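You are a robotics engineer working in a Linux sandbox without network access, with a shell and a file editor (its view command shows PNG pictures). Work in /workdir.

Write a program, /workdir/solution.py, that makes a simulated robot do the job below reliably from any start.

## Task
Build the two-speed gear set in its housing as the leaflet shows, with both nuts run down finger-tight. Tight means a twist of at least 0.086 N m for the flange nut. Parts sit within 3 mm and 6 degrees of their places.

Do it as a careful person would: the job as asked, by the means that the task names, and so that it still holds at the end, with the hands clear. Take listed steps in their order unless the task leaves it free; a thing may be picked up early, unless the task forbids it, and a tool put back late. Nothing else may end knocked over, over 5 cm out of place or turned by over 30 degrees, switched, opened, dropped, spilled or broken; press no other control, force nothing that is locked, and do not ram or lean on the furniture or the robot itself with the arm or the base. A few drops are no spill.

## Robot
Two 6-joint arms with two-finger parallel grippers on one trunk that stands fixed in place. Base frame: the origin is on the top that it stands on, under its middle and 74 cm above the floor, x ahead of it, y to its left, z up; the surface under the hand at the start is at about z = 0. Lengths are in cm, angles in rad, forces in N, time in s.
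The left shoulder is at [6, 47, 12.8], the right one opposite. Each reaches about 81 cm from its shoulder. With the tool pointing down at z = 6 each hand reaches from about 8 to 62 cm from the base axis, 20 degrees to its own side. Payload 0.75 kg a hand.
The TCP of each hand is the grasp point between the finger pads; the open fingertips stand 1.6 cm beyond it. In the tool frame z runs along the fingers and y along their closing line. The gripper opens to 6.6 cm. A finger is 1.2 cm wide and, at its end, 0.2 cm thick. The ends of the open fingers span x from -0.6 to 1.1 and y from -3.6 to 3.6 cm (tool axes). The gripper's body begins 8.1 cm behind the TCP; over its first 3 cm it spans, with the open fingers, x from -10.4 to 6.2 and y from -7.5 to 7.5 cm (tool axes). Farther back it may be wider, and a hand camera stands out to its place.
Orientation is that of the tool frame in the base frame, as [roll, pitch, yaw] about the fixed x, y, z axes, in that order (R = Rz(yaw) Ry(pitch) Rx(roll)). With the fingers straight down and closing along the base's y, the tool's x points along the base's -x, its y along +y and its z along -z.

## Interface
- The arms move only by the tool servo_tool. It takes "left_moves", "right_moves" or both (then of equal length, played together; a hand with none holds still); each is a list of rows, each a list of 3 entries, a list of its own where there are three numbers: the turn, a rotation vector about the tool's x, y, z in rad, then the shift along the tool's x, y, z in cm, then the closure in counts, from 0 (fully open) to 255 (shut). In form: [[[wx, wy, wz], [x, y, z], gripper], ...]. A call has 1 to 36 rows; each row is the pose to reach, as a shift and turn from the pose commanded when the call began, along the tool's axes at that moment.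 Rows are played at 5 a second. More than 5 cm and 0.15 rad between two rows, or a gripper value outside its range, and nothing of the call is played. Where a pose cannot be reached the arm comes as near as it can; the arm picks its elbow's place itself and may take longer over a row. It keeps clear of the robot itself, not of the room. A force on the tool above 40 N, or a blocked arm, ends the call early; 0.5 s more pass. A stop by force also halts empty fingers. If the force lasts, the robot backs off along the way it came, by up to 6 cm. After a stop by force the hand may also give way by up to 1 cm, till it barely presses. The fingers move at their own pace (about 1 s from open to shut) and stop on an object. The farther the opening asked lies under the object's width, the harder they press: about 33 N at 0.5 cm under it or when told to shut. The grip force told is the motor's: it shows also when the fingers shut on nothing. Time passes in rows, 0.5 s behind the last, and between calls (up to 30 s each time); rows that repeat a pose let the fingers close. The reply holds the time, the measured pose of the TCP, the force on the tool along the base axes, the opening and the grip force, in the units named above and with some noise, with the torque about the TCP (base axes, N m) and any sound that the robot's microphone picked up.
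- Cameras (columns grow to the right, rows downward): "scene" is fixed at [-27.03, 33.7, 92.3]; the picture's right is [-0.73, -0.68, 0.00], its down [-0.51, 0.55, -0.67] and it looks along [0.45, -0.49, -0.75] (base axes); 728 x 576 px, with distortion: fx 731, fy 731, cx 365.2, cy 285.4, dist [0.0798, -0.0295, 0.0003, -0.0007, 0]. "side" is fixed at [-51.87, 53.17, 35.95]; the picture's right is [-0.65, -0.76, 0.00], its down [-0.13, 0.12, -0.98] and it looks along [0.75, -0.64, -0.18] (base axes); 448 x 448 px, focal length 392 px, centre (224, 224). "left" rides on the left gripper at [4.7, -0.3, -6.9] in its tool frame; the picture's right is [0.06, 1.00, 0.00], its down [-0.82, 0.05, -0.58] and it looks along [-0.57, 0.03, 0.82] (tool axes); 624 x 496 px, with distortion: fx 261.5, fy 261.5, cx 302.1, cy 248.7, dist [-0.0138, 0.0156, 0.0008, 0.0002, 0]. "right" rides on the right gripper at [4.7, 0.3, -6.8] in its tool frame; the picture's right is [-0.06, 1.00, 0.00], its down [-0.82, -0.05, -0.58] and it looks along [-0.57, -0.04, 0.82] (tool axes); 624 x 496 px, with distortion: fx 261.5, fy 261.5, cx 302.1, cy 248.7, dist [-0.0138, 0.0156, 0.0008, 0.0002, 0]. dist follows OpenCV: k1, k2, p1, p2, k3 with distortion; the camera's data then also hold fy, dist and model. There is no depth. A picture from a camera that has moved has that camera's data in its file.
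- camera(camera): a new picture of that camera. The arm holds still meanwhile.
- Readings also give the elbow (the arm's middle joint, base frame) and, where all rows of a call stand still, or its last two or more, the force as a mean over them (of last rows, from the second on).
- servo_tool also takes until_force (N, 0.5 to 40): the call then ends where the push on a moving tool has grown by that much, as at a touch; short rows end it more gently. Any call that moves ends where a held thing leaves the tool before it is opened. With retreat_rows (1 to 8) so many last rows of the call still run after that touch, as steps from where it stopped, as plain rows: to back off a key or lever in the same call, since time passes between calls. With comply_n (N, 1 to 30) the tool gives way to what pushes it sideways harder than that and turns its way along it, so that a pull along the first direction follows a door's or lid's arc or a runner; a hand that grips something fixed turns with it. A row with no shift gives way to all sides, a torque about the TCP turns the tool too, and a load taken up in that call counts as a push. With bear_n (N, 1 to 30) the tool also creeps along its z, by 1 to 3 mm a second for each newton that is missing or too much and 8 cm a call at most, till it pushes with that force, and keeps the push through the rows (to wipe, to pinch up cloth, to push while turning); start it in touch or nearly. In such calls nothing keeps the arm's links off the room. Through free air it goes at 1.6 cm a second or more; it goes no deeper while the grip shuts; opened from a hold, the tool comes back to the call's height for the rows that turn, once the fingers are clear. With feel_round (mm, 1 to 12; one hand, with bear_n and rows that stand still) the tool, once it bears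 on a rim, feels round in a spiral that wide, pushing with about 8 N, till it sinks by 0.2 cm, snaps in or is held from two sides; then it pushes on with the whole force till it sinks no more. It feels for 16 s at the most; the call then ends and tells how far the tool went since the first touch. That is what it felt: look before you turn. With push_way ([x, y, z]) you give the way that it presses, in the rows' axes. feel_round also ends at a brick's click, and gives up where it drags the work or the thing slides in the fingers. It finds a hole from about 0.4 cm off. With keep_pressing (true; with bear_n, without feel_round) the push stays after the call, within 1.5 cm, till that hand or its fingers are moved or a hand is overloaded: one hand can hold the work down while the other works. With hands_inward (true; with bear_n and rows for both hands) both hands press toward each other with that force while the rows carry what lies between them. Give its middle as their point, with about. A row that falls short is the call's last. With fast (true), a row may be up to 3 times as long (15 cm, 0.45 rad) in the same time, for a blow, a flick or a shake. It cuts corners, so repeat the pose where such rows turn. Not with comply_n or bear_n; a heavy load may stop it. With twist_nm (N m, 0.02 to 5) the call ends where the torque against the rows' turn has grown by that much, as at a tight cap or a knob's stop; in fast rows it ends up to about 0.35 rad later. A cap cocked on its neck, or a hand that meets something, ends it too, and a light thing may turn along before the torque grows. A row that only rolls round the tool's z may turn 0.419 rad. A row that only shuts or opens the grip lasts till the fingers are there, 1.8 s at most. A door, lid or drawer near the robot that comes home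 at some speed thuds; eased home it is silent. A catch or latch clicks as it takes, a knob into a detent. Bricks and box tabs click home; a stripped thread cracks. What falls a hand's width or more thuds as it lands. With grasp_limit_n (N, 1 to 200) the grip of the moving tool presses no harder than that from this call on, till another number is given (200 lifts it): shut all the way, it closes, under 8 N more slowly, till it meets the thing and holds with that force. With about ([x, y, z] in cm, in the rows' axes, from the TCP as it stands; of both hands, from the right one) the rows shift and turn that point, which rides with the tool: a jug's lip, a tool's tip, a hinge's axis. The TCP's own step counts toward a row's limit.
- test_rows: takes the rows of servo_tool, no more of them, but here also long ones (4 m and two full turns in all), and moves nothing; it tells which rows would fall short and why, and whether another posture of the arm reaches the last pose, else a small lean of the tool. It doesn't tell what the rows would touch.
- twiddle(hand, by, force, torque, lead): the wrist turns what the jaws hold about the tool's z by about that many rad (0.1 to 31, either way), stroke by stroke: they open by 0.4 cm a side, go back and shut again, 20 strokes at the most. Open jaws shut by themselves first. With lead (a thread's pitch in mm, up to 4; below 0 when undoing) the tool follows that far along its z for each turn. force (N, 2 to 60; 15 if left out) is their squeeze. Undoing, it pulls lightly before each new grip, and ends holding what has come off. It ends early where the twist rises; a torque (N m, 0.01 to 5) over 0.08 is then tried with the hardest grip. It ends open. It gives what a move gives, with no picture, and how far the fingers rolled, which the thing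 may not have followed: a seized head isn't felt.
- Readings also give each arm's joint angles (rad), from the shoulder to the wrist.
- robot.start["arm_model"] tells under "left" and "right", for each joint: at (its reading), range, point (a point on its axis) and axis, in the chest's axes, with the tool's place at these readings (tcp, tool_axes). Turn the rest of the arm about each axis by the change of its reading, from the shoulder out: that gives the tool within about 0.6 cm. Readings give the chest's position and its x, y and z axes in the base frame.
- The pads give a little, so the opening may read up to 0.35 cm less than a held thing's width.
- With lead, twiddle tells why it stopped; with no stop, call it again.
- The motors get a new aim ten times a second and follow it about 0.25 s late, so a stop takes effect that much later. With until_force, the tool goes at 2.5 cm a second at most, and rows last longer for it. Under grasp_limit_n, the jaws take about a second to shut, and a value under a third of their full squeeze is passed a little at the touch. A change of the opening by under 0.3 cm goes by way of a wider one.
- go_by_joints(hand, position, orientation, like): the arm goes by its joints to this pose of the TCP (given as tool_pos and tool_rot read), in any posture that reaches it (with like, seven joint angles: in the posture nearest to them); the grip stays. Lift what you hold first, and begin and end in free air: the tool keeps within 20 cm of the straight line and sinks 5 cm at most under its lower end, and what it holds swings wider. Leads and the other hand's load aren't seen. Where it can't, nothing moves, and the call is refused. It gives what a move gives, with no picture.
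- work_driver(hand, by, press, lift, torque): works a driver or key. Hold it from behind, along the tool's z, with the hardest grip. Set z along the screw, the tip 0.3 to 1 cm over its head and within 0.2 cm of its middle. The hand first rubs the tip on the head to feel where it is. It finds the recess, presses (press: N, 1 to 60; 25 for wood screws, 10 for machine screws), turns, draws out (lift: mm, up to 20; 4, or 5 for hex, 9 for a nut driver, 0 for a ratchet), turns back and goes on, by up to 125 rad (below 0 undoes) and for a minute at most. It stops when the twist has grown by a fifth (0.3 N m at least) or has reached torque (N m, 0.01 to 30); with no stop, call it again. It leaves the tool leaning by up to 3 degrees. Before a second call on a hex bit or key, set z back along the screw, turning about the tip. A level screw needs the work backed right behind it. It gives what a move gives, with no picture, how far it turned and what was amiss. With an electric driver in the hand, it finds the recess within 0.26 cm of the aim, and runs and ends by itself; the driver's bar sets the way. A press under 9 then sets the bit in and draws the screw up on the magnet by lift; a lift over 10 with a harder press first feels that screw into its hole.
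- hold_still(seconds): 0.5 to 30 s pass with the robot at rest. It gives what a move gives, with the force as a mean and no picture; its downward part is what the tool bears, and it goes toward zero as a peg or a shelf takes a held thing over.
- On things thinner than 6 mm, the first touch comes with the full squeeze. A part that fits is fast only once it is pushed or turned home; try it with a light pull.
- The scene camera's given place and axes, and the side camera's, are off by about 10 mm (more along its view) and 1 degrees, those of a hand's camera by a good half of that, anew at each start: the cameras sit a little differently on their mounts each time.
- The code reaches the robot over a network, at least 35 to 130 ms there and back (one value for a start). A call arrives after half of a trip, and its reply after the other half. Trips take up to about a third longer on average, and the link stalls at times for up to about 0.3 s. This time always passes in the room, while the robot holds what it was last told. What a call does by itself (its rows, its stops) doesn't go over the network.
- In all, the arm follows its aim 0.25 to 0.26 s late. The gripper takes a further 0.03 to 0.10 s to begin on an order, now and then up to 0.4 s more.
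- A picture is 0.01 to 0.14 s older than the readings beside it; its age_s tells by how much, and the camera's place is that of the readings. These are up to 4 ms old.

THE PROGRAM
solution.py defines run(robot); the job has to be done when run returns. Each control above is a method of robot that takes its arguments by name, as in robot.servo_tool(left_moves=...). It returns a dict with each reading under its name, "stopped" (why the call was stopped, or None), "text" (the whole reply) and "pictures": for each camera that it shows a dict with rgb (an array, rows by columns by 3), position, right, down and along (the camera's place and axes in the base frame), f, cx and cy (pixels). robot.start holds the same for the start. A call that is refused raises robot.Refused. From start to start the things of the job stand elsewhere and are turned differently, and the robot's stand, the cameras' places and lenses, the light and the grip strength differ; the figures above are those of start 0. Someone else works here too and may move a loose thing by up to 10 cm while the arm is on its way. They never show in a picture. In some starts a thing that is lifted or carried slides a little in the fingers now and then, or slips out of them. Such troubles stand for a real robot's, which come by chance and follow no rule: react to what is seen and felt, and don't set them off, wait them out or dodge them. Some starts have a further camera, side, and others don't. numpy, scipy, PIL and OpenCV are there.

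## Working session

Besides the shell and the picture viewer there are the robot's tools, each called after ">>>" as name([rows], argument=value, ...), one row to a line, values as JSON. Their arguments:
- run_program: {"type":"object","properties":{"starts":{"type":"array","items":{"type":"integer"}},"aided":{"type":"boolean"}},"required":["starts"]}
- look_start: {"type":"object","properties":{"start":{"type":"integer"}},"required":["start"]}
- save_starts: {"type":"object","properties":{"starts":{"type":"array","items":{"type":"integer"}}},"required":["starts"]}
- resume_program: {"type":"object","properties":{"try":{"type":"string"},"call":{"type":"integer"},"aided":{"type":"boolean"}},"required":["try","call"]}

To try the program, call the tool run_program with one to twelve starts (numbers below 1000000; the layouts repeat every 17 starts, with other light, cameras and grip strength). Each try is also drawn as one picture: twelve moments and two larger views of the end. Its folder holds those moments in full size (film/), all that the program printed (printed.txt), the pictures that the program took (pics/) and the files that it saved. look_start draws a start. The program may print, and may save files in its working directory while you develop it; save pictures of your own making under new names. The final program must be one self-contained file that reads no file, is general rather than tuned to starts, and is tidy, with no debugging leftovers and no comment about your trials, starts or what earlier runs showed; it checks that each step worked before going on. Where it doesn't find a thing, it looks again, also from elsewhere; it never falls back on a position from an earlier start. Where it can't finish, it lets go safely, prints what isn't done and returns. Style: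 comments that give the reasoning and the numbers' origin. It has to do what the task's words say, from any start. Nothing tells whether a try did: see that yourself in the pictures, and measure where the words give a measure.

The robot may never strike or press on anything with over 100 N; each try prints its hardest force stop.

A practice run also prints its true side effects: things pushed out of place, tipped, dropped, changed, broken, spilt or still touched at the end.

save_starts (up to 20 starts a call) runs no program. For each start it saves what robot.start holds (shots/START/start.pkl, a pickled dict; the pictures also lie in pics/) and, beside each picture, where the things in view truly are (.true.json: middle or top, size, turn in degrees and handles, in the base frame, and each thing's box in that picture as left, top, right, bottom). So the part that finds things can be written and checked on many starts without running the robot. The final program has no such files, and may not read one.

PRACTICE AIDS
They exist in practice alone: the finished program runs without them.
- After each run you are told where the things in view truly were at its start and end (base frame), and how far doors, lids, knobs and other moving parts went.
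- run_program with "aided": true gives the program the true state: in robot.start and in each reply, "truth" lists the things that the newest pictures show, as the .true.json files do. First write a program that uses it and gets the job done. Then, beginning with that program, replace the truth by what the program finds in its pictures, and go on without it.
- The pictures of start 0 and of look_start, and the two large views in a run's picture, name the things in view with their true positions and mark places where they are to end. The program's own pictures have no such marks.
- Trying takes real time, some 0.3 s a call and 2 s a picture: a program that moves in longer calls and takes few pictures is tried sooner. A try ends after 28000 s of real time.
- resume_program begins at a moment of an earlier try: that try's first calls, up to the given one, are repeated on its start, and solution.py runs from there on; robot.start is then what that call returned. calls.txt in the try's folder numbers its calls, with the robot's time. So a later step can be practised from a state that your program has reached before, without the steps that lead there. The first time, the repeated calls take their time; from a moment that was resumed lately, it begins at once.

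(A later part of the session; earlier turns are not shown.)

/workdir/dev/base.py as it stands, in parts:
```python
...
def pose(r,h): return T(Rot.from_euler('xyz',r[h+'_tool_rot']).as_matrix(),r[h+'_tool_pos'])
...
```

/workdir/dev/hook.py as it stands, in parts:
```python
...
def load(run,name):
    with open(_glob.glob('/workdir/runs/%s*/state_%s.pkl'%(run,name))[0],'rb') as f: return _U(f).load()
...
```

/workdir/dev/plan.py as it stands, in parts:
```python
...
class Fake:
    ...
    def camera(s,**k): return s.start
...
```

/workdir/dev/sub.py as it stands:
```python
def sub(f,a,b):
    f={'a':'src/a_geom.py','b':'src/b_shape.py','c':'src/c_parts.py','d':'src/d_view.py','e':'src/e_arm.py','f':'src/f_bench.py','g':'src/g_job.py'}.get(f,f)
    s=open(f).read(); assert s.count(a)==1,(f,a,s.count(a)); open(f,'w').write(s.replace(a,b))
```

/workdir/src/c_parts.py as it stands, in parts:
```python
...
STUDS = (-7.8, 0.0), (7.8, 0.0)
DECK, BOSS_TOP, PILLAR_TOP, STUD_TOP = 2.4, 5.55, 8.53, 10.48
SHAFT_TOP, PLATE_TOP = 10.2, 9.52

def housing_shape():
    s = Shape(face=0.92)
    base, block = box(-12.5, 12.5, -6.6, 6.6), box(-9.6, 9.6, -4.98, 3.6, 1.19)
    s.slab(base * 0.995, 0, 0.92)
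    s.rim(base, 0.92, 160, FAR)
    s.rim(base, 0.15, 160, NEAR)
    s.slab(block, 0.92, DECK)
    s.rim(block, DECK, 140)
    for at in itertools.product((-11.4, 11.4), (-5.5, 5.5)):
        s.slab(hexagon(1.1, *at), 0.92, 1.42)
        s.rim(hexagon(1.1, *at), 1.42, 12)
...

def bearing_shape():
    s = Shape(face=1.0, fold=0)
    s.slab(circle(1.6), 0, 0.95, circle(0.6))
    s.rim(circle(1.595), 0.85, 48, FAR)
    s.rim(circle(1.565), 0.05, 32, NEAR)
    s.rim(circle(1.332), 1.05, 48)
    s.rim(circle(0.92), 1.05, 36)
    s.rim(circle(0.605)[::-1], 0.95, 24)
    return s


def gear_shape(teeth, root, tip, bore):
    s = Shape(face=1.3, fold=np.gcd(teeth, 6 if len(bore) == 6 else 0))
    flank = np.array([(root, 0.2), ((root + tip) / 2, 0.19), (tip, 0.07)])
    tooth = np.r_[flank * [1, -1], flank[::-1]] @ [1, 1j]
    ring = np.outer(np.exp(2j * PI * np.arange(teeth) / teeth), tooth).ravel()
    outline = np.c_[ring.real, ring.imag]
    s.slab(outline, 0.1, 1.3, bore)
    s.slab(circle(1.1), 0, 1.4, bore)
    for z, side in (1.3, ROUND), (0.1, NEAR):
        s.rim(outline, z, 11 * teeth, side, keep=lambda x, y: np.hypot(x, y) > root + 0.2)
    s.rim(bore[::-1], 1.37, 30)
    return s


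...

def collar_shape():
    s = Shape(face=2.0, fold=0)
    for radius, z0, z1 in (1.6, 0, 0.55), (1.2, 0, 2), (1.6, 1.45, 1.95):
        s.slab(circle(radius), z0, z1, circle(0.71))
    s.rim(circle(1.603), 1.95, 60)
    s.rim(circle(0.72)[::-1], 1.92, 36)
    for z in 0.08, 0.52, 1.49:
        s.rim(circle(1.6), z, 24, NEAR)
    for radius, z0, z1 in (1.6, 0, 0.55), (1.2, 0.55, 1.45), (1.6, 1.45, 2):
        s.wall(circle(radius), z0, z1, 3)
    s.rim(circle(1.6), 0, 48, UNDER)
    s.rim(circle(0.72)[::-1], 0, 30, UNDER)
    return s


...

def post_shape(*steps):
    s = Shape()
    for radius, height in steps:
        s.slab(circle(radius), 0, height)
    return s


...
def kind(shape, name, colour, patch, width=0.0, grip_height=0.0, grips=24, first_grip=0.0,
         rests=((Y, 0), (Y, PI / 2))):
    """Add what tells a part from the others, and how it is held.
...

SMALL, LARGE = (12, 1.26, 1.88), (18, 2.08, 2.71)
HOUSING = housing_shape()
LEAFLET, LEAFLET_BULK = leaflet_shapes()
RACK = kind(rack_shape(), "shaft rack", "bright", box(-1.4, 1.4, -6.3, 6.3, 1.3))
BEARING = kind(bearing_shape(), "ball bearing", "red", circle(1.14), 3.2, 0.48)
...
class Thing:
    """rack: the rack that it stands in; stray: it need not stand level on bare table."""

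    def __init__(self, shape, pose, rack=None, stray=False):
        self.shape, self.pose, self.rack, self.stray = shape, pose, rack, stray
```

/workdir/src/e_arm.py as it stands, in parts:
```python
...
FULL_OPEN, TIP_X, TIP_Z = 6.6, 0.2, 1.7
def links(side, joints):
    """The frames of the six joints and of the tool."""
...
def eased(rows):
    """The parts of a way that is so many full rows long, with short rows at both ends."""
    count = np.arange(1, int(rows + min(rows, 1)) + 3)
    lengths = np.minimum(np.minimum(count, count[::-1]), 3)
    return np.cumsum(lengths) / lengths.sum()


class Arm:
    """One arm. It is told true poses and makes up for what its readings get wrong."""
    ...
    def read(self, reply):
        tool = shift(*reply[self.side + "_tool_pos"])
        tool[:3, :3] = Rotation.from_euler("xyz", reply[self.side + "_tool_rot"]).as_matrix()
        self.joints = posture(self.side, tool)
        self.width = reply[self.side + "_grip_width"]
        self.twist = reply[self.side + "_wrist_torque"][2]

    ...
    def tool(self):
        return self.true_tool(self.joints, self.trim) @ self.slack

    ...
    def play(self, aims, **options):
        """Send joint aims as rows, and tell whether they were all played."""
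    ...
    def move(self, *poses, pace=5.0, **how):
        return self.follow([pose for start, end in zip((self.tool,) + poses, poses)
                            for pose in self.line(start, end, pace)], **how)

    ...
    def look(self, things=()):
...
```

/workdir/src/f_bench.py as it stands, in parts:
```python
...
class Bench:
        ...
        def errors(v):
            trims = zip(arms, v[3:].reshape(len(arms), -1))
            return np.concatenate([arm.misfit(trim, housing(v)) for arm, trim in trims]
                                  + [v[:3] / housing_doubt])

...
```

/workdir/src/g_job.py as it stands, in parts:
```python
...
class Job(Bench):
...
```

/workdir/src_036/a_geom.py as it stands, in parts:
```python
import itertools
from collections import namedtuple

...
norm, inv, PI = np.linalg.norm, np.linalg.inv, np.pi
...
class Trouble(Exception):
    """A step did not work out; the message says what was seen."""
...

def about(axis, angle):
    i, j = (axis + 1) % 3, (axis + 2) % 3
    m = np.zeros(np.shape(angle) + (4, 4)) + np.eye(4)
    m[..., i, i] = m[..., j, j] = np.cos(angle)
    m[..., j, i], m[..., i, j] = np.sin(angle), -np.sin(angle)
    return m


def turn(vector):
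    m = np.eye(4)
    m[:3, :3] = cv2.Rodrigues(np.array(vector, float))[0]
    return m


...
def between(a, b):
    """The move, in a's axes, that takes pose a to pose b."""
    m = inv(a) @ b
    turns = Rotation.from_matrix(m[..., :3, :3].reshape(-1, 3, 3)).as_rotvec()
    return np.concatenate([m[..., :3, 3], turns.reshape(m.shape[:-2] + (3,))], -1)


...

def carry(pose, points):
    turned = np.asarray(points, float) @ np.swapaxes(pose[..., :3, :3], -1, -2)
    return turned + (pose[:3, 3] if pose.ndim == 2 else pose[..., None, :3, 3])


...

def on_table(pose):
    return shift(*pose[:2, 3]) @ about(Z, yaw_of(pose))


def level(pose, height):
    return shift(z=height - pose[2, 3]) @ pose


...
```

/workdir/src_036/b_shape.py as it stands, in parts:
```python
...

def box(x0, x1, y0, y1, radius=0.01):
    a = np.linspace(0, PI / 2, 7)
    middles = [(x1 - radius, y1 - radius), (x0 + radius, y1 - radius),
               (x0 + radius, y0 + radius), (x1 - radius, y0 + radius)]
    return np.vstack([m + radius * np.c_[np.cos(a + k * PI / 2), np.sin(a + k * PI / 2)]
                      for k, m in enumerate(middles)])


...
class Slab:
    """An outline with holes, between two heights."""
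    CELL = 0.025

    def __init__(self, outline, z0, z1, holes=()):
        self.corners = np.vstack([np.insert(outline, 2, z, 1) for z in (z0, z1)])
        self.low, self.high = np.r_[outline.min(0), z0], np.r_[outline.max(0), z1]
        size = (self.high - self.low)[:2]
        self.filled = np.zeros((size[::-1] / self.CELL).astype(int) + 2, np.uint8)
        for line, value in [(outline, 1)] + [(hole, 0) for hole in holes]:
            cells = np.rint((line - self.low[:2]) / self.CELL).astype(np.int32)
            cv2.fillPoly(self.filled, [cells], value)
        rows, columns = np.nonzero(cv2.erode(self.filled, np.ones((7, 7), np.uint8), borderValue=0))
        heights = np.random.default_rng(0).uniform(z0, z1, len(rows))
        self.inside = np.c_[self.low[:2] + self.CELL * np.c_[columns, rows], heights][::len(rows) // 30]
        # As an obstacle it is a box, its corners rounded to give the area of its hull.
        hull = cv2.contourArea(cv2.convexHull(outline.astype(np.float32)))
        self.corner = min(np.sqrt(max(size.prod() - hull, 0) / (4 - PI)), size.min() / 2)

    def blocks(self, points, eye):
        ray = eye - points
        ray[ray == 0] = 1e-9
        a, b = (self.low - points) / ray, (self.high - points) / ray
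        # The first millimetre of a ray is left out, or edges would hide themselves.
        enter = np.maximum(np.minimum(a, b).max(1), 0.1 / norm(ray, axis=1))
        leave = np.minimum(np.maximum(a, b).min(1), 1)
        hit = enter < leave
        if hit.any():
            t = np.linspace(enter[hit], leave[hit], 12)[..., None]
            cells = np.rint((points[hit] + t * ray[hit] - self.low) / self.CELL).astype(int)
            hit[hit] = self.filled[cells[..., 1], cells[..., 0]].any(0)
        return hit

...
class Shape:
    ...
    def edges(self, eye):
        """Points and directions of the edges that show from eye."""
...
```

```bash
cd /workdir; cat src/d_view.py src/e_arm.py
```

```text
# ---------------------------------------------------------------------------
# Pictures: a shape is found by laying its edges over the edges of the picture
# ---------------------------------------------------------------------------

# share: the part of the edges in view that were found; count: how many were in view;
# weight: the inverse covariance that the picture alone gives the pose.
# Mixes of the logarithms of red, green and blue that shade does not change, and the range that a
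# colour has in them, less the table's value.
HUES = {"bronze": ((1, 0, -1), 0.2, 9), "red": ((1, -2, 1), 0.27, 9),
        "bright": ((1, -2, 1), 0.055, 0.155), "dark": ((1, -2, 1), 0.13, 0.3)}
Fit = namedtuple("Fit", "pose share count weight")


def credit(fit):
    """A fit's share, discounted where few edges were in view."""
    return fit.share * fit.count / (fit.count + 15)


def sample(image, pixels, how=cv2.INTER_LINEAR):
    return cv2.remap(image, pixels.astype(np.float32), None, how)


class View:
    """A picture, the pose of its camera, and the known things that may hide others."""

    def __init__(self, picture, things=()):
        self.focal = np.array([picture["f"], picture.get("fy", picture["f"])])
        self.centre = np.array([picture["cx"], picture["cy"]])
        self.lens = np.array(picture.get("dist", np.zeros(5)), float)
        self.pose = shift(*picture["position"])
        axes = np.array([picture["right"], picture["down"], picture["along"]]).T
        self.pose[:3, :3] = Rotation.from_matrix(axes).as_matrix()
        self.things = list(things)
        self.take(cv2.GaussianBlur(np.asarray(picture["rgb"], np.float32), (0, 0), 0.7))
        self.free = np.zeros(self.image.shape[:2], np.uint8)
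        self.free[4:-4, 4:-4] = 1

    def take(self, image):
        self.image = image
        self.slope_x = cv2.Scharr(image, -1, 1, 0, scale=1 / 32)
        self.slope_y = cv2.Scharr(image, -1, 0, 1, scale=1 / 32)
        self.grain = np.median(norm(self.slope_x[::3, ::3], axis=2))

    def single_out(self, shape, table_tint):
        """Mark what has a part's hue. Round steel shows its outline in nothing else."""
        mix, low, high = HUES[shape.colour]
        hue = np.log(self.image + 3) @ mix - table_tint[1:] @ mix[::2]
        self.marked = cv2.medianBlur(np.float32(np.clip(np.minimum(hue - low, high - hue) / 0.06 + 0.5, 0, 1)), 3)
        self.marked[self.free == 0] = np.nan
        if shape.colour == "bright" and not shape.fold:
            self.take(np.dstack([0.25 * self.image, 120 * cv2.GaussianBlur(np.nan_to_num(self.marked), (0, 0), 0.7)]))

    def pixels(self, points):
        seen = carry(inv(self.pose), points)
        depth = np.maximum(seen[..., 2], 0.3)
        x, y = np.clip(seen[..., 0] / depth, -20, 20), np.clip(seen[..., 1] / depth, -20, 20)
        k1, k2, p1, p2, k3 = self.lens
        r = np.minimum(x * x + y * y, 3)
        bend = 1 + r * (k1 + r * (k2 + r * k3))
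        bent = np.stack([x * bend + 2 * p1 * x * y + p2 * (r + 2 * x * x),
                         y * bend + 2 * p2 * x * y + p1 * (r + 2 * y * y)], -1)
        return bent * self.focal + self.centre

    def cover(self, corners, margin=4):
        """Leave out what lies behind the convex body with these corners."""
        hull = cv2.convexHull(np.rint(self.pixels(corners)).astype(np.int32))
        cv2.fillConvexPoly(self.free, hull, 0)
        cv2.polylines(self.free, [hull], True, 0, 2 * margin)

    def wipe_known(self, sought):
        """Leave out the edges of the known things, so that the sought shape cannot lean on them."""
        strokes = []
        for thing in self.things:
            pose = self.fit(thing.shape, thing.pose, doubt(0.2, 0.1, 0.01, 0.03)).pose
            if sought is NUT and thing.shape is BEARING:  # its inner ring would pass for one
                cv2.fillConvexPoly(self.marked, np.int32(self.pixels(carry(pose, BEARING.patch))), 0)
            points, ways = self.edges(thing.shape, pose)
            ends = points[:, None] + ways[:, None] * [[-0.2], [0.2]]
            strokes += list(np.rint(self.pixels(carry(pose, ends))).astype(np.int32))
        cv2.polylines(self.free, strokes, False, 0, 5)

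    def shows(self, points, but=None):
        """Which points are in sight; the thing of shape and pose `but` hides none."""
        if not len(points):
            return np.zeros(0, bool)
        shown = sample(self.free, self.pixels(points)[None], cv2.INTER_NEAREST)[0] > 0
        for thing in self.things:
            if not (but and thing.shape is but[0] and apart(thing.pose, but[1]) < 2):
                local = inv(thing.pose)
                shown[shown] = ~thing.shape.hides(carry(local, points[shown]),
                                                  (local @ self.pose)[:3, 3])
        return shown

    def tints(self, points, but=None):
        """Colours of those points in sight, as logarithms: green, red and blue over green."""
        points = points[self.shows(points, but)]
        if not len(points):
            return np.full((1, 3), np.nan)
        red, green, blue = np.log(sample(self.image, self.pixels(points)[None])[0, :, :3] + 3).T
        return np.c_[green, red - green, blue - green]

    def edges(self, shape, pose):
        points, ways = shape.edges((inv(pose) @ self.pose)[:3, 3])
        shown = self.shows(carry(pose, points), (shape, pose))
        return points[shown], ways[shown]

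    def project(self, pose, points, ways):
        """Pixels of edge points, the normals there, and how far moves of pose shift them."""
        pixels = self.pixels(carry(pose, points))
        tangents = unit(self.pixels(carry(pose, points + 0.02 * ways)) - pixels)
        normals = np.c_[tangents[:, 1], -tangents[:, 0]]
        relative = inv(self.pose) @ pose
        seen = carry(relative, points)
        pull = normals * self.focal / seen[:, 2:]
        pull = np.c_[pull, -(pull * seen[:, :2]).sum(1) / seen[:, 2]] @ relative[:3, :3]
        return pixels, normals, np.c_[pull, np.cross(points, pull)]

    def slopes(self, pixels, normals):
        """Colour change across and along each edge, for a row of pixels to each normal."""
        gx = sample(self.slope_x, pixels, cv2.INTER_CUBIC)
        gy = sample(self.slope_y, pixels, cv2.INTER_CUBIC)
        nx, ny = normals[:, 0, None, None], normals[:, 1, None, None]
        return norm(gx * nx + gy * ny, axis=2), norm(gy * nx - gx * ny, axis=2)

    def match(self, pixels, normals, reach):
        """How far off the likeliest edge lies along each normal, and how much it counts."""
        offsets = np.arange(-reach - 1, reach + 1.01, 0.5)
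        across, lengthwise = self.slopes(pixels[:, None] + normals[:, None] * offsets[:, None],
                                         normals)
        inner = across[:, 1:-1]
        peak = ((inner >= across[:, :-2]) & (inner > across[:, 2:])
                & (inner > 1.5 * lengthwise[:, 1:-1]) & (inner > 3 * self.grain + 0.5))
        merit = peak * np.sqrt(inner) * np.exp(-(offsets[1:-1] / reach) ** 2)
        row, best = np.arange(len(pixels)), merit.argmax(1) + 1
        before, top, after = (across[row, best + k] for k in (-1, 0, 1))
        summit = 0.25 * (after - before) / np.maximum(2 * top - before - after, 1e-6)
        found = peak.any(1)
        return found * (offsets[best] + summit), found * top / (top + 8 * self.grain + 3)

    def fit(self, shape, pose, spread, reaches=(5, 3, 2, 1.5), expected=None):
        """Robust least squares from pose on; expected and spread are what is known before."""
        expected = pose if expected is None else expected
        prior = inv(spread)
        for reach in reaches:
            points, ways = self.edges(shape, pose)
            if len(points) < 8:
                return Fit(expected, 0.0, 0, np.zeros((6, 6)))
            pixels, normals, moves = self.project(pose, points, ways)
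            moves[:, 5] *= shape.fold > 0
            gaps, trust = self.match(pixels, normals, reach)
            change = np.zeros(6)
            for _ in range(4):
                # An edge is good to half a pixel; those that disagree fade out.
                weights = trust / 0.5 ** 2 / (1 + ((gaps - moves @ change) * 4 / reach) ** 2)
                weight = moves.T @ (moves * weights[:, None])
                pull = moves.T @ (weights * gaps) + prior @ between(pose, expected)
                change = np.linalg.solve(weight + prior, pull)
            pose = pose @ step(change)
        share = np.mean((trust > 0) & (abs(gaps - moves @ change) < 1))
        return Fit(pose, share, len(points), weight)

    def slide(self, shape, pose, reach):
        """Move the shape by up to reach pixels to where it lies best: (merit, pose)."""
        points, ways = self.edges(shape, pose)
        if len(points) < 8:
            return 0.0, pose
        every = len(points) // 120 + 1
        pixels, normals, _ = self.project(pose, points[::every], ways[::every])
        row = np.arange(-reach, reach + 1, 2.0)
        offsets = np.stack(np.meshgrid(row, row), -1).reshape(-1, 2)
        across, lengthwise = self.slopes(pixels[:, None] + offsets, normals)
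        merit = (np.maximum(across - lengthwise, 0) / (across + 8)).mean(0)
        ray = carry(inv(self.pose) @ pose, points.mean(0))
        moved = ray / ray[2] + np.r_[offsets[merit.argmax()] / self.focal, 0]
        swing = turn(np.cross(unit(ray), unit(moved)))
        return merit.max(), self.pose @ swing @ inv(self.pose) @ pose

    def hunt(self, shape, pose, spread, tries, reach):
        """A fit from afar: it starts from the best of many poses drawn from the spread."""
        draws = np.random.default_rng(0).multivariate_normal(np.zeros(6), spread, tries)
        draws[0] = 0
        starts = sorted((self.slide(shape, pose @ step(draw), reach) for draw in draws),
                        key=lambda start: -start[0])
        fits = [self.fit(shape, start, spread, (8, 6, 4, 3, 2, 1.5)[2 * (reach < 16):], pose)
                for _, start in starts[:4]]
        return max([self.fit(shape, pose, spread)] + fits, key=credit)


class Plan:
    """A picture redrawn as seen from above, true for things at one height."""

    def __init__(self, view, middle, reach, height, cell):
        self.view, self.cell, self.height = view, cell, height
        row = np.arange(-reach, reach, cell)
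        self.corner = np.asarray(middle[:2]) + row[0]
        x, y = np.meshgrid(middle[0] + row, middle[1] + row)
        pixels = view.pixels(np.dstack([x, y, np.full_like(x, height)]))
        blur = 0.4 * cell * view.focal[0] / norm(view.pose[:3, 3] - [*middle[:2], height])
        image = sample(cv2.GaussianBlur(view.image, (0, 0), blur), pixels)
        image -= cv2.GaussianBlur(image, (0, 0), 2.5)  # soft shadows are no edges
        gx, gy = (cv2.Scharr(image, -1, *order, scale=1 / 32) for order in ((1, 0), (0, 1)))
        # Doubling the angle of the slope makes dark-on-light and light-on-dark alike.
        field = np.dstack([(gx * gx - gy * gy).sum(2), 2 * (gx * gy).sum(2)])
        free = sample(view.free, pixels, cv2.INTER_NEAREST)
        field *= (free / ((gx * gx + gy * gy).sum(2) + (2 * view.grain + 2) ** 2))[..., None]
        self.field = field

    def find(self, shape, count, yaws=None):
        """The best few places of an upright shape: (merit, pose)."""
        level = abs(shape.points[:, 2] - shape.face) < 0.15
        points, ways = (a[level, :2] @ [1, 1j] for a in (shape.points, shape.ways))
        half = int(abs(points).max() / self.cell) + 2
        if yaws is None:
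            period = 2 * PI / shape.fold if shape.fold else 1e-3
            yaws = np.linspace(0, period, int(period * half / 1.5) + 1, endpoint=False)
        best, turned = np.zeros((2,) + self.field.shape[:2], np.float32)
        padded = np.pad(self.field, ((half, half), (half, half), (0, 0)))
        for yaw in yaws:
            at, doubled = points * np.exp(1j * yaw) / self.cell, -(ways * np.exp(1j * yaw)) ** 2
            stamp = np.zeros((2 * half + 1, 2 * half + 1, 2), np.float32)
            cells = tuple(np.rint([at.imag + half, at.real + half]).astype(int))
            np.add.at(stamp, cells, np.c_[doubled.real, doubled.imag] / len(points))
            merit = cv2.matchTemplate(padded, stamp, cv2.TM_CCORR)
            turned[merit > best] = yaw
            best = np.maximum(best, merit)
        found = []
        for _ in range(count):
            _, merit, _, (i, j) = cv2.minMaxLoc(best)
            place = shift(*self.corner + self.cell * np.array([i, j]), self.height - shape.face)
            found.append((merit, place @ about(Z, turned[j, i])))
            cv2.circle(best, (i, j), half // 2, 0, -1)
        return found


# ---------------------------------------------------------------------------
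# The arms
# ---------------------------------------------------------------------------

# From the task's text and robot.start["arm_model"]: waist, shoulder, elbow and a wrist of
# three joints whose axes meet. The upper arm is cranked against the shoulder's zero.
SHOULDERS = {"left": np.array([6, 47, 12.8]), "right": np.array([6, -47, 12.8])}
UPPER_ARM, FOREARM, HAND, CRANK = 30.585, 30.0, 19.975, 0.19595
JOINT_AXES = Z, Y, Y, Z, Y, Z
DOWN = about(Y, PI)
# Joint ranges less a margin; elbow and wrist also keep away from their straight postures.
LOWEST = np.array([-2.9, -1.6, 0.55, -2.9, 0.3, -2.9])
HIGHEST = np.array([2.9, 1.15, 2.95, 2.9, 2.1, 2.9])
# Measured between aims and readings: a joint stops short by its friction (rad), the more so
# under load, and yields to that load (both in rad per N m).
FRICTION = np.array([4.8, 3.4, 4.6, 1.7, 1.6, 5.2]) * 1e-3
BINDING = np.array([0, 1.12, 0.77, 1, 1, 0]) * 1e-3
YIELD = np.array([0, 2.35, 2.5, 4.5, 2.4, 0]) * 1e-3
# Play behind the motors, which no reading shows (rad).
PLAY = np.array([1, 1, 1.5, 3, 3, 4]) * 1e-3
# The end of a finger in the tool frame, from the task's text and the hand's own pictures.
FULL_OPEN, TIP_X, TIP_Z = 6.6, 0.2, 1.7


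def links(side, joints):
    """The frames of the six joints and of the tool."""
    angles = joints + [0, CRANK, -CRANK, 0, 0, 0]
    frame, frames = shift(*SHOULDERS[side]), []
    for j, length in enumerate((0, UPPER_ARM, FOREARM, 0, 0, HAND)):
        frames.append(frame @ about(JOINT_AXES[j], angles[..., j]))
        frame = frames[-1] @ shift(z=length)
    return frames + [frame]


def posture(side, tool):
    """Joint angles for a tool pose, elbow up; out of reach the elbow comes out straight."""
    wrist = tool[..., :3, 3] - HAND * tool[..., :3, 2] - SHOULDERS[side]
    span = np.clip(norm(wrist, axis=-1), 1, UPPER_ARM + FOREARM - 1e-6)
    waist = np.arctan2(wrist[..., 1], wrist[..., 0])
    shoulder = (np.arctan2(norm(wrist[..., :2], axis=-1), wrist[..., 2])
                - np.arccos((UPPER_ARM ** 2 + span ** 2 - FOREARM ** 2) / (2 * UPPER_ARM * span)))
    elbow = np.arccos((span ** 2 - UPPER_ARM ** 2 - FOREARM ** 2) / (2 * UPPER_ARM * FOREARM))
    rest = about(Y, -shoulder - elbow) @ about(Z, -waist) @ tool
    return np.stack([waist, shoulder - CRANK, elbow + CRANK,
                     np.arctan2(rest[..., 1, 2], rest[..., 0, 2]),
                     np.arccos(np.clip(rest[..., 2, 2], -1, 1)),
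                     np.arctan2(rest[..., 2, 1], -rest[..., 2, 0])], -1)


def gravity(side, joints):
    """Torque of the arm's weight on each joint (N m), for rough masses of its three limbs."""
    frames = links(side, joints)
    torques = np.zeros(np.shape(joints))
    for k, kg, middle in (1, 0.93, [-1.2, 0, 20.7]), (2, 0.85, [0, 0, 18.2]), (5, 0.9, [-0.8, 0, 10]):
        for j in range(k + 1):
            lever = (frames[k] @ [*middle, 1])[..., :3] - frames[j][..., :3, 3]
            twist = np.cross(lever, -0.0981 * kg * UP)
            torques[..., j] += (twist * frames[j][..., :3, JOINT_AXES[j]]).sum(-1)
    return torques


def finger_edges():
    """The outline of the open fingers as their own camera sees it."""
    s = Shape()
    for side in (-1, 1):
        y = side * FULL_OPEN / 2
        s.line([-0.157, y, TIP_Z], [0.834, y, TIP_Z], 10)
        s.line([-0.157, y, TIP_Z], [-1.243, y + side * 0.306, TIP_Z - 3], 20)
        s.line([0.834, y + side * 0.182, TIP_Z], [1.236, y + side * 1.062, TIP_Z - 2], 20)
    return s


FINGERS = finger_edges()


def finger_corners(opening, side, backs):
    """The corners of a finger's cross-sections, so far back from its tip."""
    return np.array([(x, side * (opening / 2 + y), TIP_Z - back) for back in backs
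                     for x in (-0.16 - 0.36 * back, 0.83 + 0.2 * back + 0.25 * max(back - 1.5, 0))
                     for y in (0.1 * back, 0.18 + 0.44 * back - 0.15 * max(back - 3, 0))])


def hand_points(opening):
    """Points on the hand's surface: fingers, body, camera and the camera's bracket."""
    sections = np.vstack([finger_corners(opening, side, np.arange(0, 7.1, 0.7))
                          for side in (-1, 1)]).reshape(-1, 2, 2, 3)
    points = [np.linspace(sections[:, 0], sections[:, 1], 4).reshape(-1, 3)]
    for x0, x1, y, z in (-2.5, 2.5, 7.5, -7.3), (3, 6.5, 1.5, -6.3), (-11, -4, 3.5, -9.2):
        points.append(list(itertools.product(np.linspace(x0, x1, 4), np.linspace(-y, y, int(y) + 2),
                                             (z, z - 4))))
    return np.vstack(points)


def eased(rows):
    """The parts of a way that is so many full rows long, with short rows at both ends."""
    count = np.arange(1, int(rows + min(rows, 1)) + 3)
    lengths = np.minimum(np.minimum(count, count[::-1]), 3)
    return np.cumsum(lengths) / lengths.sum()


class Arm:
    """One arm. It is told true poses and makes up for what its readings get wrong."""

    # Expected size of the joints' zero errors, their bending per N m, and the camera's seat.
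    TRIM_SPREAD = np.r_[[0.04] * 6, 1e-6, 0.002, 0.002, 0.01, 0.01, 0.01, 0.4, 0.4, 0.8, [0.008] * 3]

    def __init__(self, robot, side):
        self.robot, self.side = robot, side
        self.trim = np.zeros(18)
        self.sightings = []
        self.slack = np.eye(4)
        self.opening = FULL_OPEN
        self.read(robot.hold_still(seconds=0.5))
        self.lose_aim()
        view = View(robot.camera(camera=side)["pictures"][side])
        self.told_mount = inv(links(side, self.joints)[-1]) @ view.pose
        self.fingers = self.view = self.table_tint = None
        self.held = self.hold = self.grasp = None

    def read(self, reply):
        tool = shift(*reply[self.side + "_tool_pos"])
        tool[:3, :3] = Rotation.from_euler("xyz", reply[self.side + "_tool_rot"]).as_matrix()
        self.joints = posture(self.side, tool)
        self.width = reply[self.side + "_grip_width"]
        self.twist = reply[self.side + "_wrist_torque"][2]

    def true_tool(self, joints, trim):
        bent = joints + trim[..., :6] + trim[..., 6:12] * gravity(self.side, joints)
        return links(self.side, bent)[-1]

    @property
    def tool(self):
        return self.true_tool(self.joints, self.trim) @ self.slack

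    @property
    def mount(self):
        return self.told_mount @ step(self.trim[12:])

    def joints_for(self, tool):
        """The readings at which the tool is truly at that pose."""
        joints = posture(self.side, tool @ inv(self.slack)) - self.trim[:6]
        return joints - self.trim[6:12] * gravity(self.side, joints)

    def margin(self, tool):
        """How far (rad) the joints stay inside their ranges at that pose."""
        joints = self.joints_for(tool)
        return np.minimum(joints - LOWEST, HIGHEST - joints).min(-1)

    def leaned(self, tool, pivot):
        """That pose, its fingers raised away from the shoulder if it is out of reach."""
        outward = pivot - SHOULDERS[self.side]
        facing = shift(*pivot) @ about(Z, np.arctan2(outward[1], outward[0]))
        poses = facing @ about(Y, -np.arange(0, 1.0, 0.03)) @ inv(facing) @ tool
        return poses[np.argmax(self.joints_for(poses)[:, 2] > LOWEST[2])]

    def spread(self, pose, play=PLAY):
        """Covariance that loose joints give the apparent pose of a thing at rest."""
        frames = links(self.side, self.joints)
        moves = np.array([restate(inv(frames[j]) @ pose)[:, 3 + JOINT_AXES[j]] * play[j]
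                          for j in range(6)])
        return moves.T @ moves + doubt(0.02, 0.02, 0.001, 0.001)

    def aim_for(self, joints, drag=0.0):
        """The aim that brings the joints there; drag is the way each is turning, from -1 to 1."""
        load = gravity(self.side, joints)
        return joints + (FRICTION + BINDING * abs(load)) * drag - YIELD * load

    def lose_aim(self):
        """Rows are relative to an aim that cannot be read, so it has to be guessed."""
        self.aim, self.aim_gain = self.aim_for(self.joints), 1.0

    def play(self, aims, **options):
        """Send joint aims as rows, and tell whether they were all played."""
        closure = round(255 * np.clip(1 - self.opening / FULL_OPEN, 0, 1))
        while aims:
            poses = links(self.side, np.array([self.aim] + aims[:36]))[-1]
            shifts, turns = norm(between(poses[:-1], poses[1:]).reshape(-1, 2, 3), axis=2).T
            # A call stays under half a turn, where a rotation vector would jump.
            count = max(np.searchsorted(np.cumsum(turns), 3.0), 1)
            rows = [[move[3:].tolist(), move[:3].tolist(), closure]
                    for move in between(poses[0], poses[1:count + 1])]
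            reply = self.robot.servo_tool(**{self.side + "_moves": rows}, **options,
                                          fast=bool(shifts.max() > 4.9 or turns.max() > 0.148))
            self.read(reply)
            self.aim, aims = aims[count - 1].copy(), aims[count:]
            if reply["stopped"] or "out of reach" in reply["text"]:
                self.lose_aim()
                if "commanded pose is now the measured one" in reply["text"]:
                    self.aim = self.joints.copy()
                return False
        return True

    def line(self, start, end, pace):
        """Poses on the straight way, eased at both ends; pace is the longest row in cm."""
        # The hand must spin the way that its last joint allows, not the shortest way.
        change = posture(self.side, end) - posture(self.side, start)
        spin = change[5] - change[0]
        move = between(start, end @ about(Z, -spin))
        rows = max(norm(move[:3]) / pace, (norm(move[3:]) + abs(spin)) * 20 / pace)
        return [start @ step(move * part) @ about(Z, spin * part) for part in eased(rows)]

    def move(self, *poses, pace=5.0, **how):
        return self.follow([pose for start, end in zip((self.tool,) + poses, poses)
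                            for pose in self.line(start, end, pace)], **how)

    def follow(self, way, touching=False, rest=0):
        """One row to each pose, every joint aimed ahead by its friction and its sag."""
        aims, last, drag = [], self.joints, 0.0
        for joints in self.joints_for(np.array(way)):
            drag = np.clip(drag + (joints - last) / 0.0007, -1, 1)
            aims.append(self.aim_for(joints, drag))
            last = joints
        played = self.play(aims + aims[-1:] * rest)
        if played and not touching:
            # In free air, what is left of the way shows the error of the guessed aim.
            self.aim += self.aim_gain * (self.joints - last)
            self.aim_gain = max(self.aim_gain / (1 + self.aim_gain), 0.2)
        return played

    def roll(self, angle, pace, **options):
        """Turn the last joint alone, pace rad to a row."""
        return self.play([self.aim + np.eye(6)[5] * angle * part for part in eased(abs(angle) / pace)],
                         **options)

    def grip(self, opening, push=0.0):
        """Move the fingers while the arm rests; it keeps that part of its last push."""
        self.opening = opening
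        self.play([push * self.aim + (1 - push) * self.aim_for(self.joints)])

    def settle(self, pose):
        """Short moves till the tool is at pose, for friction leaves each one a little off."""
        for _ in range(4):
            dbg("  grasp off", between(self.tool, pose) * [10, 10, 10, 1e3, 1e3, 1e3])
            if (abs(between(self.tool, pose)) < [0.2, 0.25, 0.13, 0.05, 0.05, 0.08]).all():
                return
            if not self.move(pose):
                raise Trouble(f"the {self.side} hand is blocked")
        # The fingertips may stand on something: ease off first, or they drag as they shut.
        self.grip(self.opening)

    def holds(self):
        """The pads give, so the opening reads up to 0.35 cm under the part's width."""
        return -0.4 < self.width - self.held.shape.width < 0.3

    def check_hold(self):
        if not self.holds():
            raise Trouble(f"the {self.held.shape.name} is not in the fingers")

    def look(self, things=()):
        view = View(self.robot.camera(camera=self.side)["pictures"][self.side], things)
        self.joints = posture(self.side, view.pose @ inv(self.told_mount))
        self.slack = np.eye(4)
        view.pose = self.tool @ self.mount
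        if self.fingers is None and self.width > FULL_OPEN - 0.05:
            self.find_fingers(view)
        for side, backs in itertools.product((-1, 1), ((0, 1.5), (1.5, 3), (3, 7))):
            view.cover(carry(self.tool, finger_corners(self.width, side, backs)))
        return view

    def find_fingers(self, view):
        """The fingertips in the picture tell how the camera sits on the hand."""
        to_tool = restate(inv(self.mount))
        spread = to_tool @ np.diag(self.TRIM_SPREAD[12:] ** 2) @ to_tool.T
        # At a wrong distance one finger would settle on its inner edges, so each one is tried.
        starts = [view.slide(FINGERS, view.pose @ shift(z=z) @ inv(self.mount), 60)
                  for z in np.arange(-2.5, 2.5, 0.1)]
        start = max(starts, key=lambda start: start[0])[1]
        fit = view.fit(FINGERS, start, spread, (4, 3, 2, 1.5), self.tool)
        if fit.share > 0.9:
            self.fingers = inv(view.pose) @ fit.pose, fit.weight
            self.trim[12:] = between(self.told_mount, inv(fit.pose) @ view.pose)
            view.pose = self.tool @ self.mount

    def note(self, view, fit):
        """Keep a sighting of the housing for the calibration."""
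        weight = inv(self.spread(fit.pose) + inv(fit.weight + 1e-3 * np.eye(6)))
        self.sightings.append((self.joints, inv(view.pose) @ fit.pose, np.linalg.cholesky(weight)))

    def misfit(self, trim, housing):
        """Weighted disagreement of the sightings with a trim and a housing pose."""
        errors = [trim / self.TRIM_SPREAD]
        mount = self.told_mount @ step(trim[12:])
        if self.fingers:
            seen, weight = self.fingers
            weight = inv(inv(weight + 1e-3 * np.eye(6)) + doubt(0.02, 0.05, 0.02, 0.003, TIP_Z))
            errors.append(between(seen, inv(mount)) @ np.linalg.cholesky(weight))
        if self.sightings:
            joints, seen, roots = map(np.array, zip(*self.sightings))
            off = between(seen, inv(self.true_tool(joints, trim) @ mount) @ housing)
            off = np.einsum("ni,nij->nj", off, roots)
            errors.append((off / (1 + (off ** 2).sum(1, keepdims=True) / 30) ** 0.25).ravel())
        return np.concatenate(errors)
```

```bash
cd /workdir; cp -r src src_037; cat dev/sub.py; cat dev/hook.py | head -80; python -c "import pyflakes" ; python -c "import pycodestyle"; for f in src/*.py; do awk -v f=$f 'length>100 && $0 !~ /^ *(dbg|save)\(/ {n++} END{print f, n+0}' $f; done
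```

```text
def sub(f,a,b):
    f={'a':'src/a_geom.py','b':'src/b_shape.py','c':'src/c_parts.py','d':'src/d_view.py','e':'src/e_arm.py','f':'src/f_bench.py','g':'src/g_job.py'}.get(f,f)
    s=open(f).read(); assert s.count(a)==1,(f,a,s.count(a)); open(f,'w').write(s.replace(a,b))
# ---- development hooks (not part of the final file) ----
import pickle as _pk, time as _time, traceback as _tb, sys as _sys, io as _io, os as _os, glob as _glob
np.set_printoptions(precision=2,suppress=True,linewidth=190)
_SH={k:v for k,v in list(globals().items()) if isinstance(v,Shape)}
_CL={k:v for k,v in list(globals().items()) if isinstance(v,type) and v.__module__==Shape.__module__}
_NM={id(v):k for k,v in {**_SH,**_CL}.items()}
class _P(_pk.Pickler):
    def persistent_id(s,o): return 'robot' if isinstance(o,_Log) else 'view' if isinstance(o,View) else _NM.get(id(o))
class _U(_pk.Unpickler):
    def persistent_load(s,k): return _L if k=='robot' else None if k=='view' else globals()[k]
_L=None
def _stack(): 
    f=_sys._getframe(2); o=[]
    while f and f.f_code.co_name not in('run',):
        if not f.f_code.co_name.startswith(('_','<')): o.append(f.f_code.co_name)
        f=f.f_back
    return o[::-1]
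def _rec(kind,**k):
    if _L: _pk.dump(dict(k,kind=kind,call=_L.n,t=_L.t,stack=_stack()),_L.f); _L.f.flush()
def dbg(*a):
    if _L: print('[%d %.0fs]'%(_L.n,_L.t),*[round(float(x),3) if isinstance(x,(float,np.floating)) else x for x in a],file=_L.txt,flush=True)
class _Log:
    def __init__(s,robot):
        s.r=robot; s.start=robot.start; s.Refused=robot.Refused; s.f=open('rec.pkl','wb'); s.txt=open('dbg.txt','w'); s.n=0; s.t=0; s.truth=None; _os.makedirs('im',exist_ok=True)
    def __getattr__(s,n):
        def _f(**k):
            r=getattr(s.r,n)(**k); s.n+=1; s.t=r.get('time_s',s.t); q=dict(r); q['pictures']={}
            if r.get('truth'): s.truth=r['truth']
            for c,p in r.get('pictures',{}).items():
                p['id']='%d_%s'%(s.n,c); cv2.imwrite('im/%s.png'%p['id'],p['rgb'][...,::-1]); q['pictures'][c]=dict(p,rgb=None)
            _rec('call',name=n,args=k,reply=q)
            if n!='camera':
                x=[l for l in r['text'].split('\n') if l.strip() and not l.startswith(('left_','right_','chest','time_s')) and 'joints allow' not in l and 'stops so far' not in l]
                if r['stopped'] or x: dbg('   >>',n,x or r['stopped'])
            return r
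        return _f
def _wrap(cls,name,after):
    f=getattr(cls,name)
    def _g(s,*a,**k):
        r=f(s,*a,**k); after(s,r,*a,**k); return r
    setattr(cls,name,_g)
def _v(s,r,p,things=()): s.id=p.get('id'); s.covers=[]
_wrap(View,'__init__',_v)
_wrap(View,'cover',lambda s,r,c,margin=4: s.covers.append((carry(inv(s.pose),c),margin)))
def _fit(s,r,shape,pose,spread,reaches=(5,3,2,1.5),expected=None,**k):
    _rec('fit',view=s.id,cam=s.pose,shape=_NM.get(id(shape)),pose=pose,spread=spread,reaches=reaches,expected=expected,fit=tuple(r),things=[(_NM.get(id(t.shape)),t.pose) for t in s.things],covers=list(s.covers))
_wrap(View,'fit',_fit)
def _look(s,v,*a,**k): _rec('look',view=v.id,cam=v.pose,side=s.side,joints=s.joints,tool=s.tool,covers=list(v.covers),width=s.width)
_wrap(Arm,'look',_look)
def _play(s,r,aims,**k): _rec('play',side=s.side,aim=aims[-1],n=len(aims),joints=s.joints,tool=s.tool,ok=r)
_wrap(Arm,'play',_play)
def save(o,name='end'):
    with open('state_%s.pkl'%name,'wb') as f: _P(f).dump(o)
    dbg('STATE',name)
def load(run,name):
    with open(_glob.glob('/workdir/runs/%s*/state_%s.pkl'%(run,name))[0],'rb') as f: return _U(f).load()
_run=run
def run(robot):
    global _L
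    _L=_Log(robot); t=_time.time()
    try: (globals().get('dev_run') or _run)(_L)
    except Exception as e: m=' > '.join('%s:%d'%(f.name,f.lineno) for f in _tb.extract_tb(e.__traceback__))+' '+repr(e); print(m); dbg('EXC',m)
    print('calls',_L.n,'sim',_L.t,'real',round(_time.time()-t),'cpu',round(_time.process_time()))
def truth_near(goal,r=1.5,name=''):
    return ['%s %s z%s tilt%s yaw%s'%(t['name'],t['centre'][:2],t['foot_top_z'],t['tilt'],t['yaw']) for t in (_L.truth or []) if norm(np.array(t['centre'][:2])-goal[:2,3])<r and name in t['name']]
def resume(robot,run,k):
    job=load(run,k)
    for arm in job.arms: arm.view=View(robot.camera(camera=arm.side)['pictures'][arm.side])
    return job
def truth_off(pose,shape):
    c=carry(pose,{'shift fork':[-2.3,0,1.2],'bearing plate':[0,-1.15,.5]}.get(shape.name,[0,0,{'shaft':8.2,' rail':6.8}.get(shape.name[-5:],round(shape.height+.01,1))/2]))
    T=[t for t in (_L.truth or []) if shape.name in t['name']]
    if not T: return ''
    t=min(T,key=lambda t:norm(c-t['centre']))
    return 'ERR %s tilt%s yaw%.0f'%(np.round((c-t['centre'])*10,1),t['tilt'],wrap(np.degrees(yaw_of(pose))-t['yaw'],360/shape.fold) if shape.fold else 0)
src/a_geom.py 0
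src/b_shape.py 1
src/c_parts.py 0
src/d_view.py 3
src/e_arm.py 3
src/f_bench.py 19
src/g_job.py 24Traceback (most recent call last):
  File "<string>", line 1, in <module>
    import pyflakes
ModuleNotFoundError: No module named 'pyflakes'
Traceback (most recent call last):
  File "<string>", line 1, in <module>
    import pycodestyle
ModuleNotFoundError: No module named 'pycodestyle'
```

```bash
cd /workdir; cat > t.py <<'EOF'
exec(open('dev/sub.py').read())
# ---------------- a ----------------
sub('a','import itertools\n','''"""Builds the two-speed gear set in its housing, in the order of the leaflet.

The parts fit each other within half a millimetre, while the arms' readings are off by millimetres
and degrees and their force readings are mostly friction. So the hand cameras guide the work:

- Each part is a wire model (Shape) whose edges are fitted to a picture (View).
- The housing is bolted down and serves as the reference. Looks at it in several postures give each
  arm's errors (Arm.trim), and each later picture near it tells where the hand truly is.
- A step (Job.do) finds the part, checks it between the open fingers, measures how it sits in the
  grip, lowers it in short moves, and looks whether it is on its seat before the next step begins.
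- Whatever goes wrong raises Trouble. Then the hands are emptied, a lost part is searched for, and
  the step is begun again.
"""
import itertools
''')
sub('a','def about(axis, angle):\n','def about(axis, angle):\n    """A turn about X, Y or Z; several angles give a stack."""\n')
sub('a','def turn(vector):\n','def turn(vector):\n    """A rotation vector as a pose."""\n')
sub('a','def carry(pose, points):\n','def carry(pose, points):\n    """Points that are given in the axes of pose, in the outer frame."""\n')
sub('a','def on_table(pose):\n','def on_table(pose):\n    """That pose set upright on the table."""\n')
sub('a','def level(pose, height):\n','def level(pose, height):\n    """That pose moved straight up or down to a height."""\n')
# ---------------- b ----------------
sub('b','def box(x0, x1, y0, y1, radius=0.01):\n','def box(x0, x1, y0, y1, radius=0.01):\n    """A rectangle with rounded corners."""\n')
sub('b','    CELL = 0.025\n','    CELL = 0.025  # finer than a pixel of a hand camera at the fingertips\n')
sub('b','''        rows, columns = np.nonzero(''','''        # Some thirty points spread through its material.
        rows, columns = np.nonzero(''')
sub('b','''        self.inside = np.c_[self.low[:2] + self.CELL * np.c_[columns, rows], heights][::len(rows) // 30]
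''','''        inside = np.c_[self.low[:2] + self.CELL * np.c_[columns, rows], heights]
        self.inside = inside[::len(rows) // 30]
''')
sub('b','    def blocks(self, points, eye):\n','    def blocks(self, points, eye):\n        """Which points it hides from eye."""\n')
# ---------------- c ----------------
sub('c','''DECK, BOSS_TOP, PILLAR_TOP''','''# Heights over the table: of the housing, and of a shaft and the plate once they are fitted.
DECK, BOSS_TOP, PILLAR_TOP''')
sub('c','def housing_shape():\n','def housing_shape():\n    """A bolted base, a block with two bearing pockets, two pillars with studs, the rail\'s boss."""\n')
sub('c','def bearing_shape():\n','def bearing_shape():\n    """The red seal lies between the radii 0.92 and 1.33."""\n')
sub('c','def gear_shape(teeth, root, tip, bore):\n','def gear_shape(teeth, root, tip, bore):\n    """A tooth points along x; a hexagonal bore has a flat under it."""\n')
sub('c','def collar_shape():\n','def collar_shape():\n    """Two flanges, with the groove for the fork between them."""\n')
sub('c','def post_shape(*steps):\n','def post_shape(*steps):\n    """A round obstacle, from (radius, height) pairs."""\n')
sub('c','SMALL, LARGE = (12','# Number of teeth, and the radii at their roots and tips.\nSMALL, LARGE = (12')
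sub('c','RACK = kind(','# The grip heights keep the fingertips off whatever lies under or beside the fitted part.\nRACK = kind(')
sub('c','''    """rack: the rack that it stands in; stray: it need not stand level on bare table."""
''','''    """A shape at a pose.

    rack: the rack that it stands in; stray: it need not stand level on bare table.
    """
''')
# ---------------- d ----------------
sub('d','''# weight: the inverse covariance that the picture alone gives the pose.
# Mixes of the logarithms of red, green and blue that shade does not change, and the range that a
# colour has in them, less the table's value.
''','''# weight: the inverse covariance that the picture alone gives the pose.
# A part in plain view has a share of 0.7 to 1; clutter gives any outline 0.3 to 0.5.
# The limits on share and credit throughout this file lie between the two.
Fit = namedtuple("Fit", "pose share count weight")
# Mixes of the logarithms of red, green and blue that shade does not change, and the range that a
# colour has in them, less the table's value (read off the parts' pixels).
''')
sub('d','''0.13, 0.3)}
Fit = namedtuple("Fit", "pose share count weight")
''','''0.13, 0.3)}
''')
sub('d','''    """A picture, the pose of its camera, and the known things that may hide others."""
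''','''    """A picture, the pose of its camera, and the known things that may hide others.

    free: the pixels that may be used; marked: from 0 to 1, where the sought part's hue shows;
    grain: the slope that noise alone gives, the yardstick for edges in any camera and light.
    """
''')
sub('d','''        self.free[4:-4, 4:-4] = 1

    def take(self, image):
''','''        self.free[4:-4, 4:-4] = 1
        self.marked = None

    def take(self, image):
        """Look for edges in this image from now on."""
''')
sub('d','''        self.marked = cv2.medianBlur(np.float32(np.clip(np.minimum(hue - low, high - hue) / 0.06 + 0.5, 0, 1)), 3)
''','''        within = np.minimum(hue - low, high - hue)
        # The ends of the range are softened by a pixel's noise.
        self.marked = cv2.medianBlur(np.float32(np.clip(within / 0.06 + 0.5, 0, 1)), 3)
''')
sub('d','''            self.take(np.dstack([0.25 * self.image, 120 * cv2.GaussianBlur(np.nan_to_num(self.marked), (0, 0), 0.7)]))

    def pixels(self, points):
''','''            outline = cv2.GaussianBlur(np.nan_to_num(self.marked), (0, 0), 0.7)
            self.take(np.dstack([0.25 * self.image, 120 * outline]))

    def pixels(self, points):
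        """OpenCV's lens model, bounded so that what lies far outside the picture stays outside."""
''')
sub('d','''        """Leave out the edges of the known things, so that the sought shape cannot lean on them."""''',
'''        """Leave out the known things' edges, so that the sought shape cannot lean on them."""''')
sub('d','    def edges(self, shape, pose):\n','    def edges(self, shape, pose):\n        """Those of a shape\'s edges that should show in this picture."""\n')
sub('d','''        peak = ((inner >= across''','''        # An edge is a peak of the slope that runs the right way and stands out of the grain.
        peak = ((inner >= across''')
sub('d','''        """Robust least squares from pose on; expected and spread are what is known before."""
''','''        """Robust least squares from pose on, each round seeking edges within so many pixels.

        expected and spread are what is known of the pose before.
        """
''')
sub('d','''            period = 2 * PI / shape.fold if shape.fold else 1e-3
''','''            # From one yaw to the next, the outermost edge moves by a cell and a half.
            period = 2 * PI / shape.fold if shape.fold else 1e-3
''')
sub('d','''        level = abs(shape.points[:, 2] - shape.face) < 0.15
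        points, ways = (a[level, :2]''','''        on_face = abs(shape.points[:, 2] - shape.face) < 0.15
        points, ways = (a[on_face, :2]''')
# ---------------- e ----------------
sub('e','''# Play behind the motors, which no reading shows (rad).''','''# Play behind the motors, which only the cameras show (rad).''')
sub('e','''FULL_OPEN, TIP_X, TIP_Z = 6.6, 0.2, 1.7
''','''FULL_OPEN, TIP_X, TIP_Z = 6.6, 0.2, 1.7
# Upper arm, forearm and hand: the joint that each follows, its rough mass (kg) and its middle.
LIMBS = (1, 0.93, [-1.2, 0, 20.7]), (2, 0.85, [0, 0, 18.2]), (5, 0.9, [-0.8, 0, 10])
''')
sub('e','''(N m), for rough masses of its three limbs."""''','''(N m)."""''')
sub('e','''in (1, 0.93, [-1.2, 0, 20.7]), (2, 0.85, [0, 0, 18.2]), (5, 0.9, [-0.8, 0, 10]):''','in LIMBS:')
sub('e','''    """The outline of the open fingers as their own camera sees it."""''','''    """The outline of the open fingers, measured in their own camera's picture."""''')
sub('e','''    """The parts of a way that is so many full rows long, with short rows at both ends."""
''','''    """The parts of a way that is so many full rows long.

    The rows at both ends are short, so that the soft arm does not swing or jerk its load.
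    """
''')
sub('e','''    """One arm. It is told true poses and makes up for what its readings get wrong."""

    # Expected size of the joints' zero errors, their bending per N m, and the camera's seat.
    TRIM_SPREAD = np.r_[[0.04] * 6, 1e-6, 0.002, 0.002, 0.01, 0.01, 0.01, 0.4, 0.4, 0.8, [0.008] * 3]
''','''    """One arm. It is told true poses and makes up for what its readings get wrong.

    trim: its lasting errors; slack: what the last picture showed beyond them.
    held: the thing in the fingers; hold: its pose in the tool frame;
    grasp: the tool in that thing's frame, as it was meant to be.
    opening: what the fingers are told; width: what they read.
    """

    # Expected size of the trim: the joints' zero errors, their bending per N m, and the shift and
    # turn of the camera's seat. The task's text gives 2 to 6 degrees at the fingertips, and 0.5 cm
    # (more along the view) and half a degree for the camera.
    TRIM_SPREAD = np.r_[[0.04] * 6, [1e-6, 0.002, 0.002, 0.01, 0.01, 0.01],
                        [0.4, 0.4, 0.8], [0.008] * 3]
''')
sub('e','    def read(self, reply):\n','    def read(self, reply):\n        """Take in a reply; the joints are worked out from the tool, to suit links()."""\n')
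sub('e','''            reply = self.robot.servo_tool(**{self.side + "_moves": rows}, **options,
                                          fast=bool(shifts.max() > 4.9 or turns.max() > 0.148))
''','''            too_long = bool(shifts.max() > 4.9 or turns.max() > 0.148)  # for plain rows
            reply = self.robot.servo_tool(**{self.side + "_moves": rows}, fast=too_long, **options)
''')
sub('e','''        rows = max(norm(move[:3]) / pace''','''        # A turn counts as the way of the wrist, 20 cm behind the tool.
        rows = max(norm(move[:3]) / pace''')
sub('e','    def move(self, *poses, pace=5.0, **how):\n','    def move(self, *poses, pace=5.0, **how):\n        """Go through poses in straight lines, and tell whether the arm got there."""\n')
sub('e','''        """One row to each pose, every joint aimed ahead by its friction and its sag."""
''','''        """One row to each pose, every joint aimed ahead by its friction and its sag.

        touching: the tool may be held up; rest: rows to stand still for at the end.
        """
''')
sub('e','''            drag = np.clip(drag''','''            # The friction changes sides within the first milliradian or two of a reversal.
            drag = np.clip(drag''')
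sub('e','''        return self.play([self.aim + np.eye(6)[5] * angle * part for part in eased(abs(angle) / pace)],
                         **options)
''','''        aims = [self.aim + np.eye(6)[5] * angle * part for part in eased(abs(angle) / pace)]
        return self.play(aims, **options)
''')
sub('e','''            if (abs(between(self.tool, pose)) <''','''            # The height matters most: the pads are a centimetre wide, and they centre the part.
            if (abs(between(self.tool, pose)) <''')
sub('e','    def look(self, things=()):\n','    def look(self, things=()):\n        """A picture from the hand, with the camera\'s true pose and the fingers left out."""\n')
sub('e','''            errors.append((off / (1''','''            # A sighting that is far off the others fades out.
            errors.append((off / (1''')
EOF
python t.py; grep -n "yaws" src/*.py | head; for f in src/[a-e]*.py; do awk -v f=$f 'length>100 && $0 !~ /^ *(dbg|save)\(/ {print f": "$0}' $f; done
```

```text
src/d_view.py:225:    def find(self, shape, count, yaws=None):
src/d_view.py:230:        if yaws is None:
src/d_view.py:233:            yaws = np.linspace(0, period, int(period * half / 1.5) + 1, endpoint=False)
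src/d_view.py:236:        for yaw in yaws:
src/d_view.py:                 cv2.fillConvexPoly(self.marked, np.int32(self.pixels(carry(pose, BEARING.patch))), 0)
```

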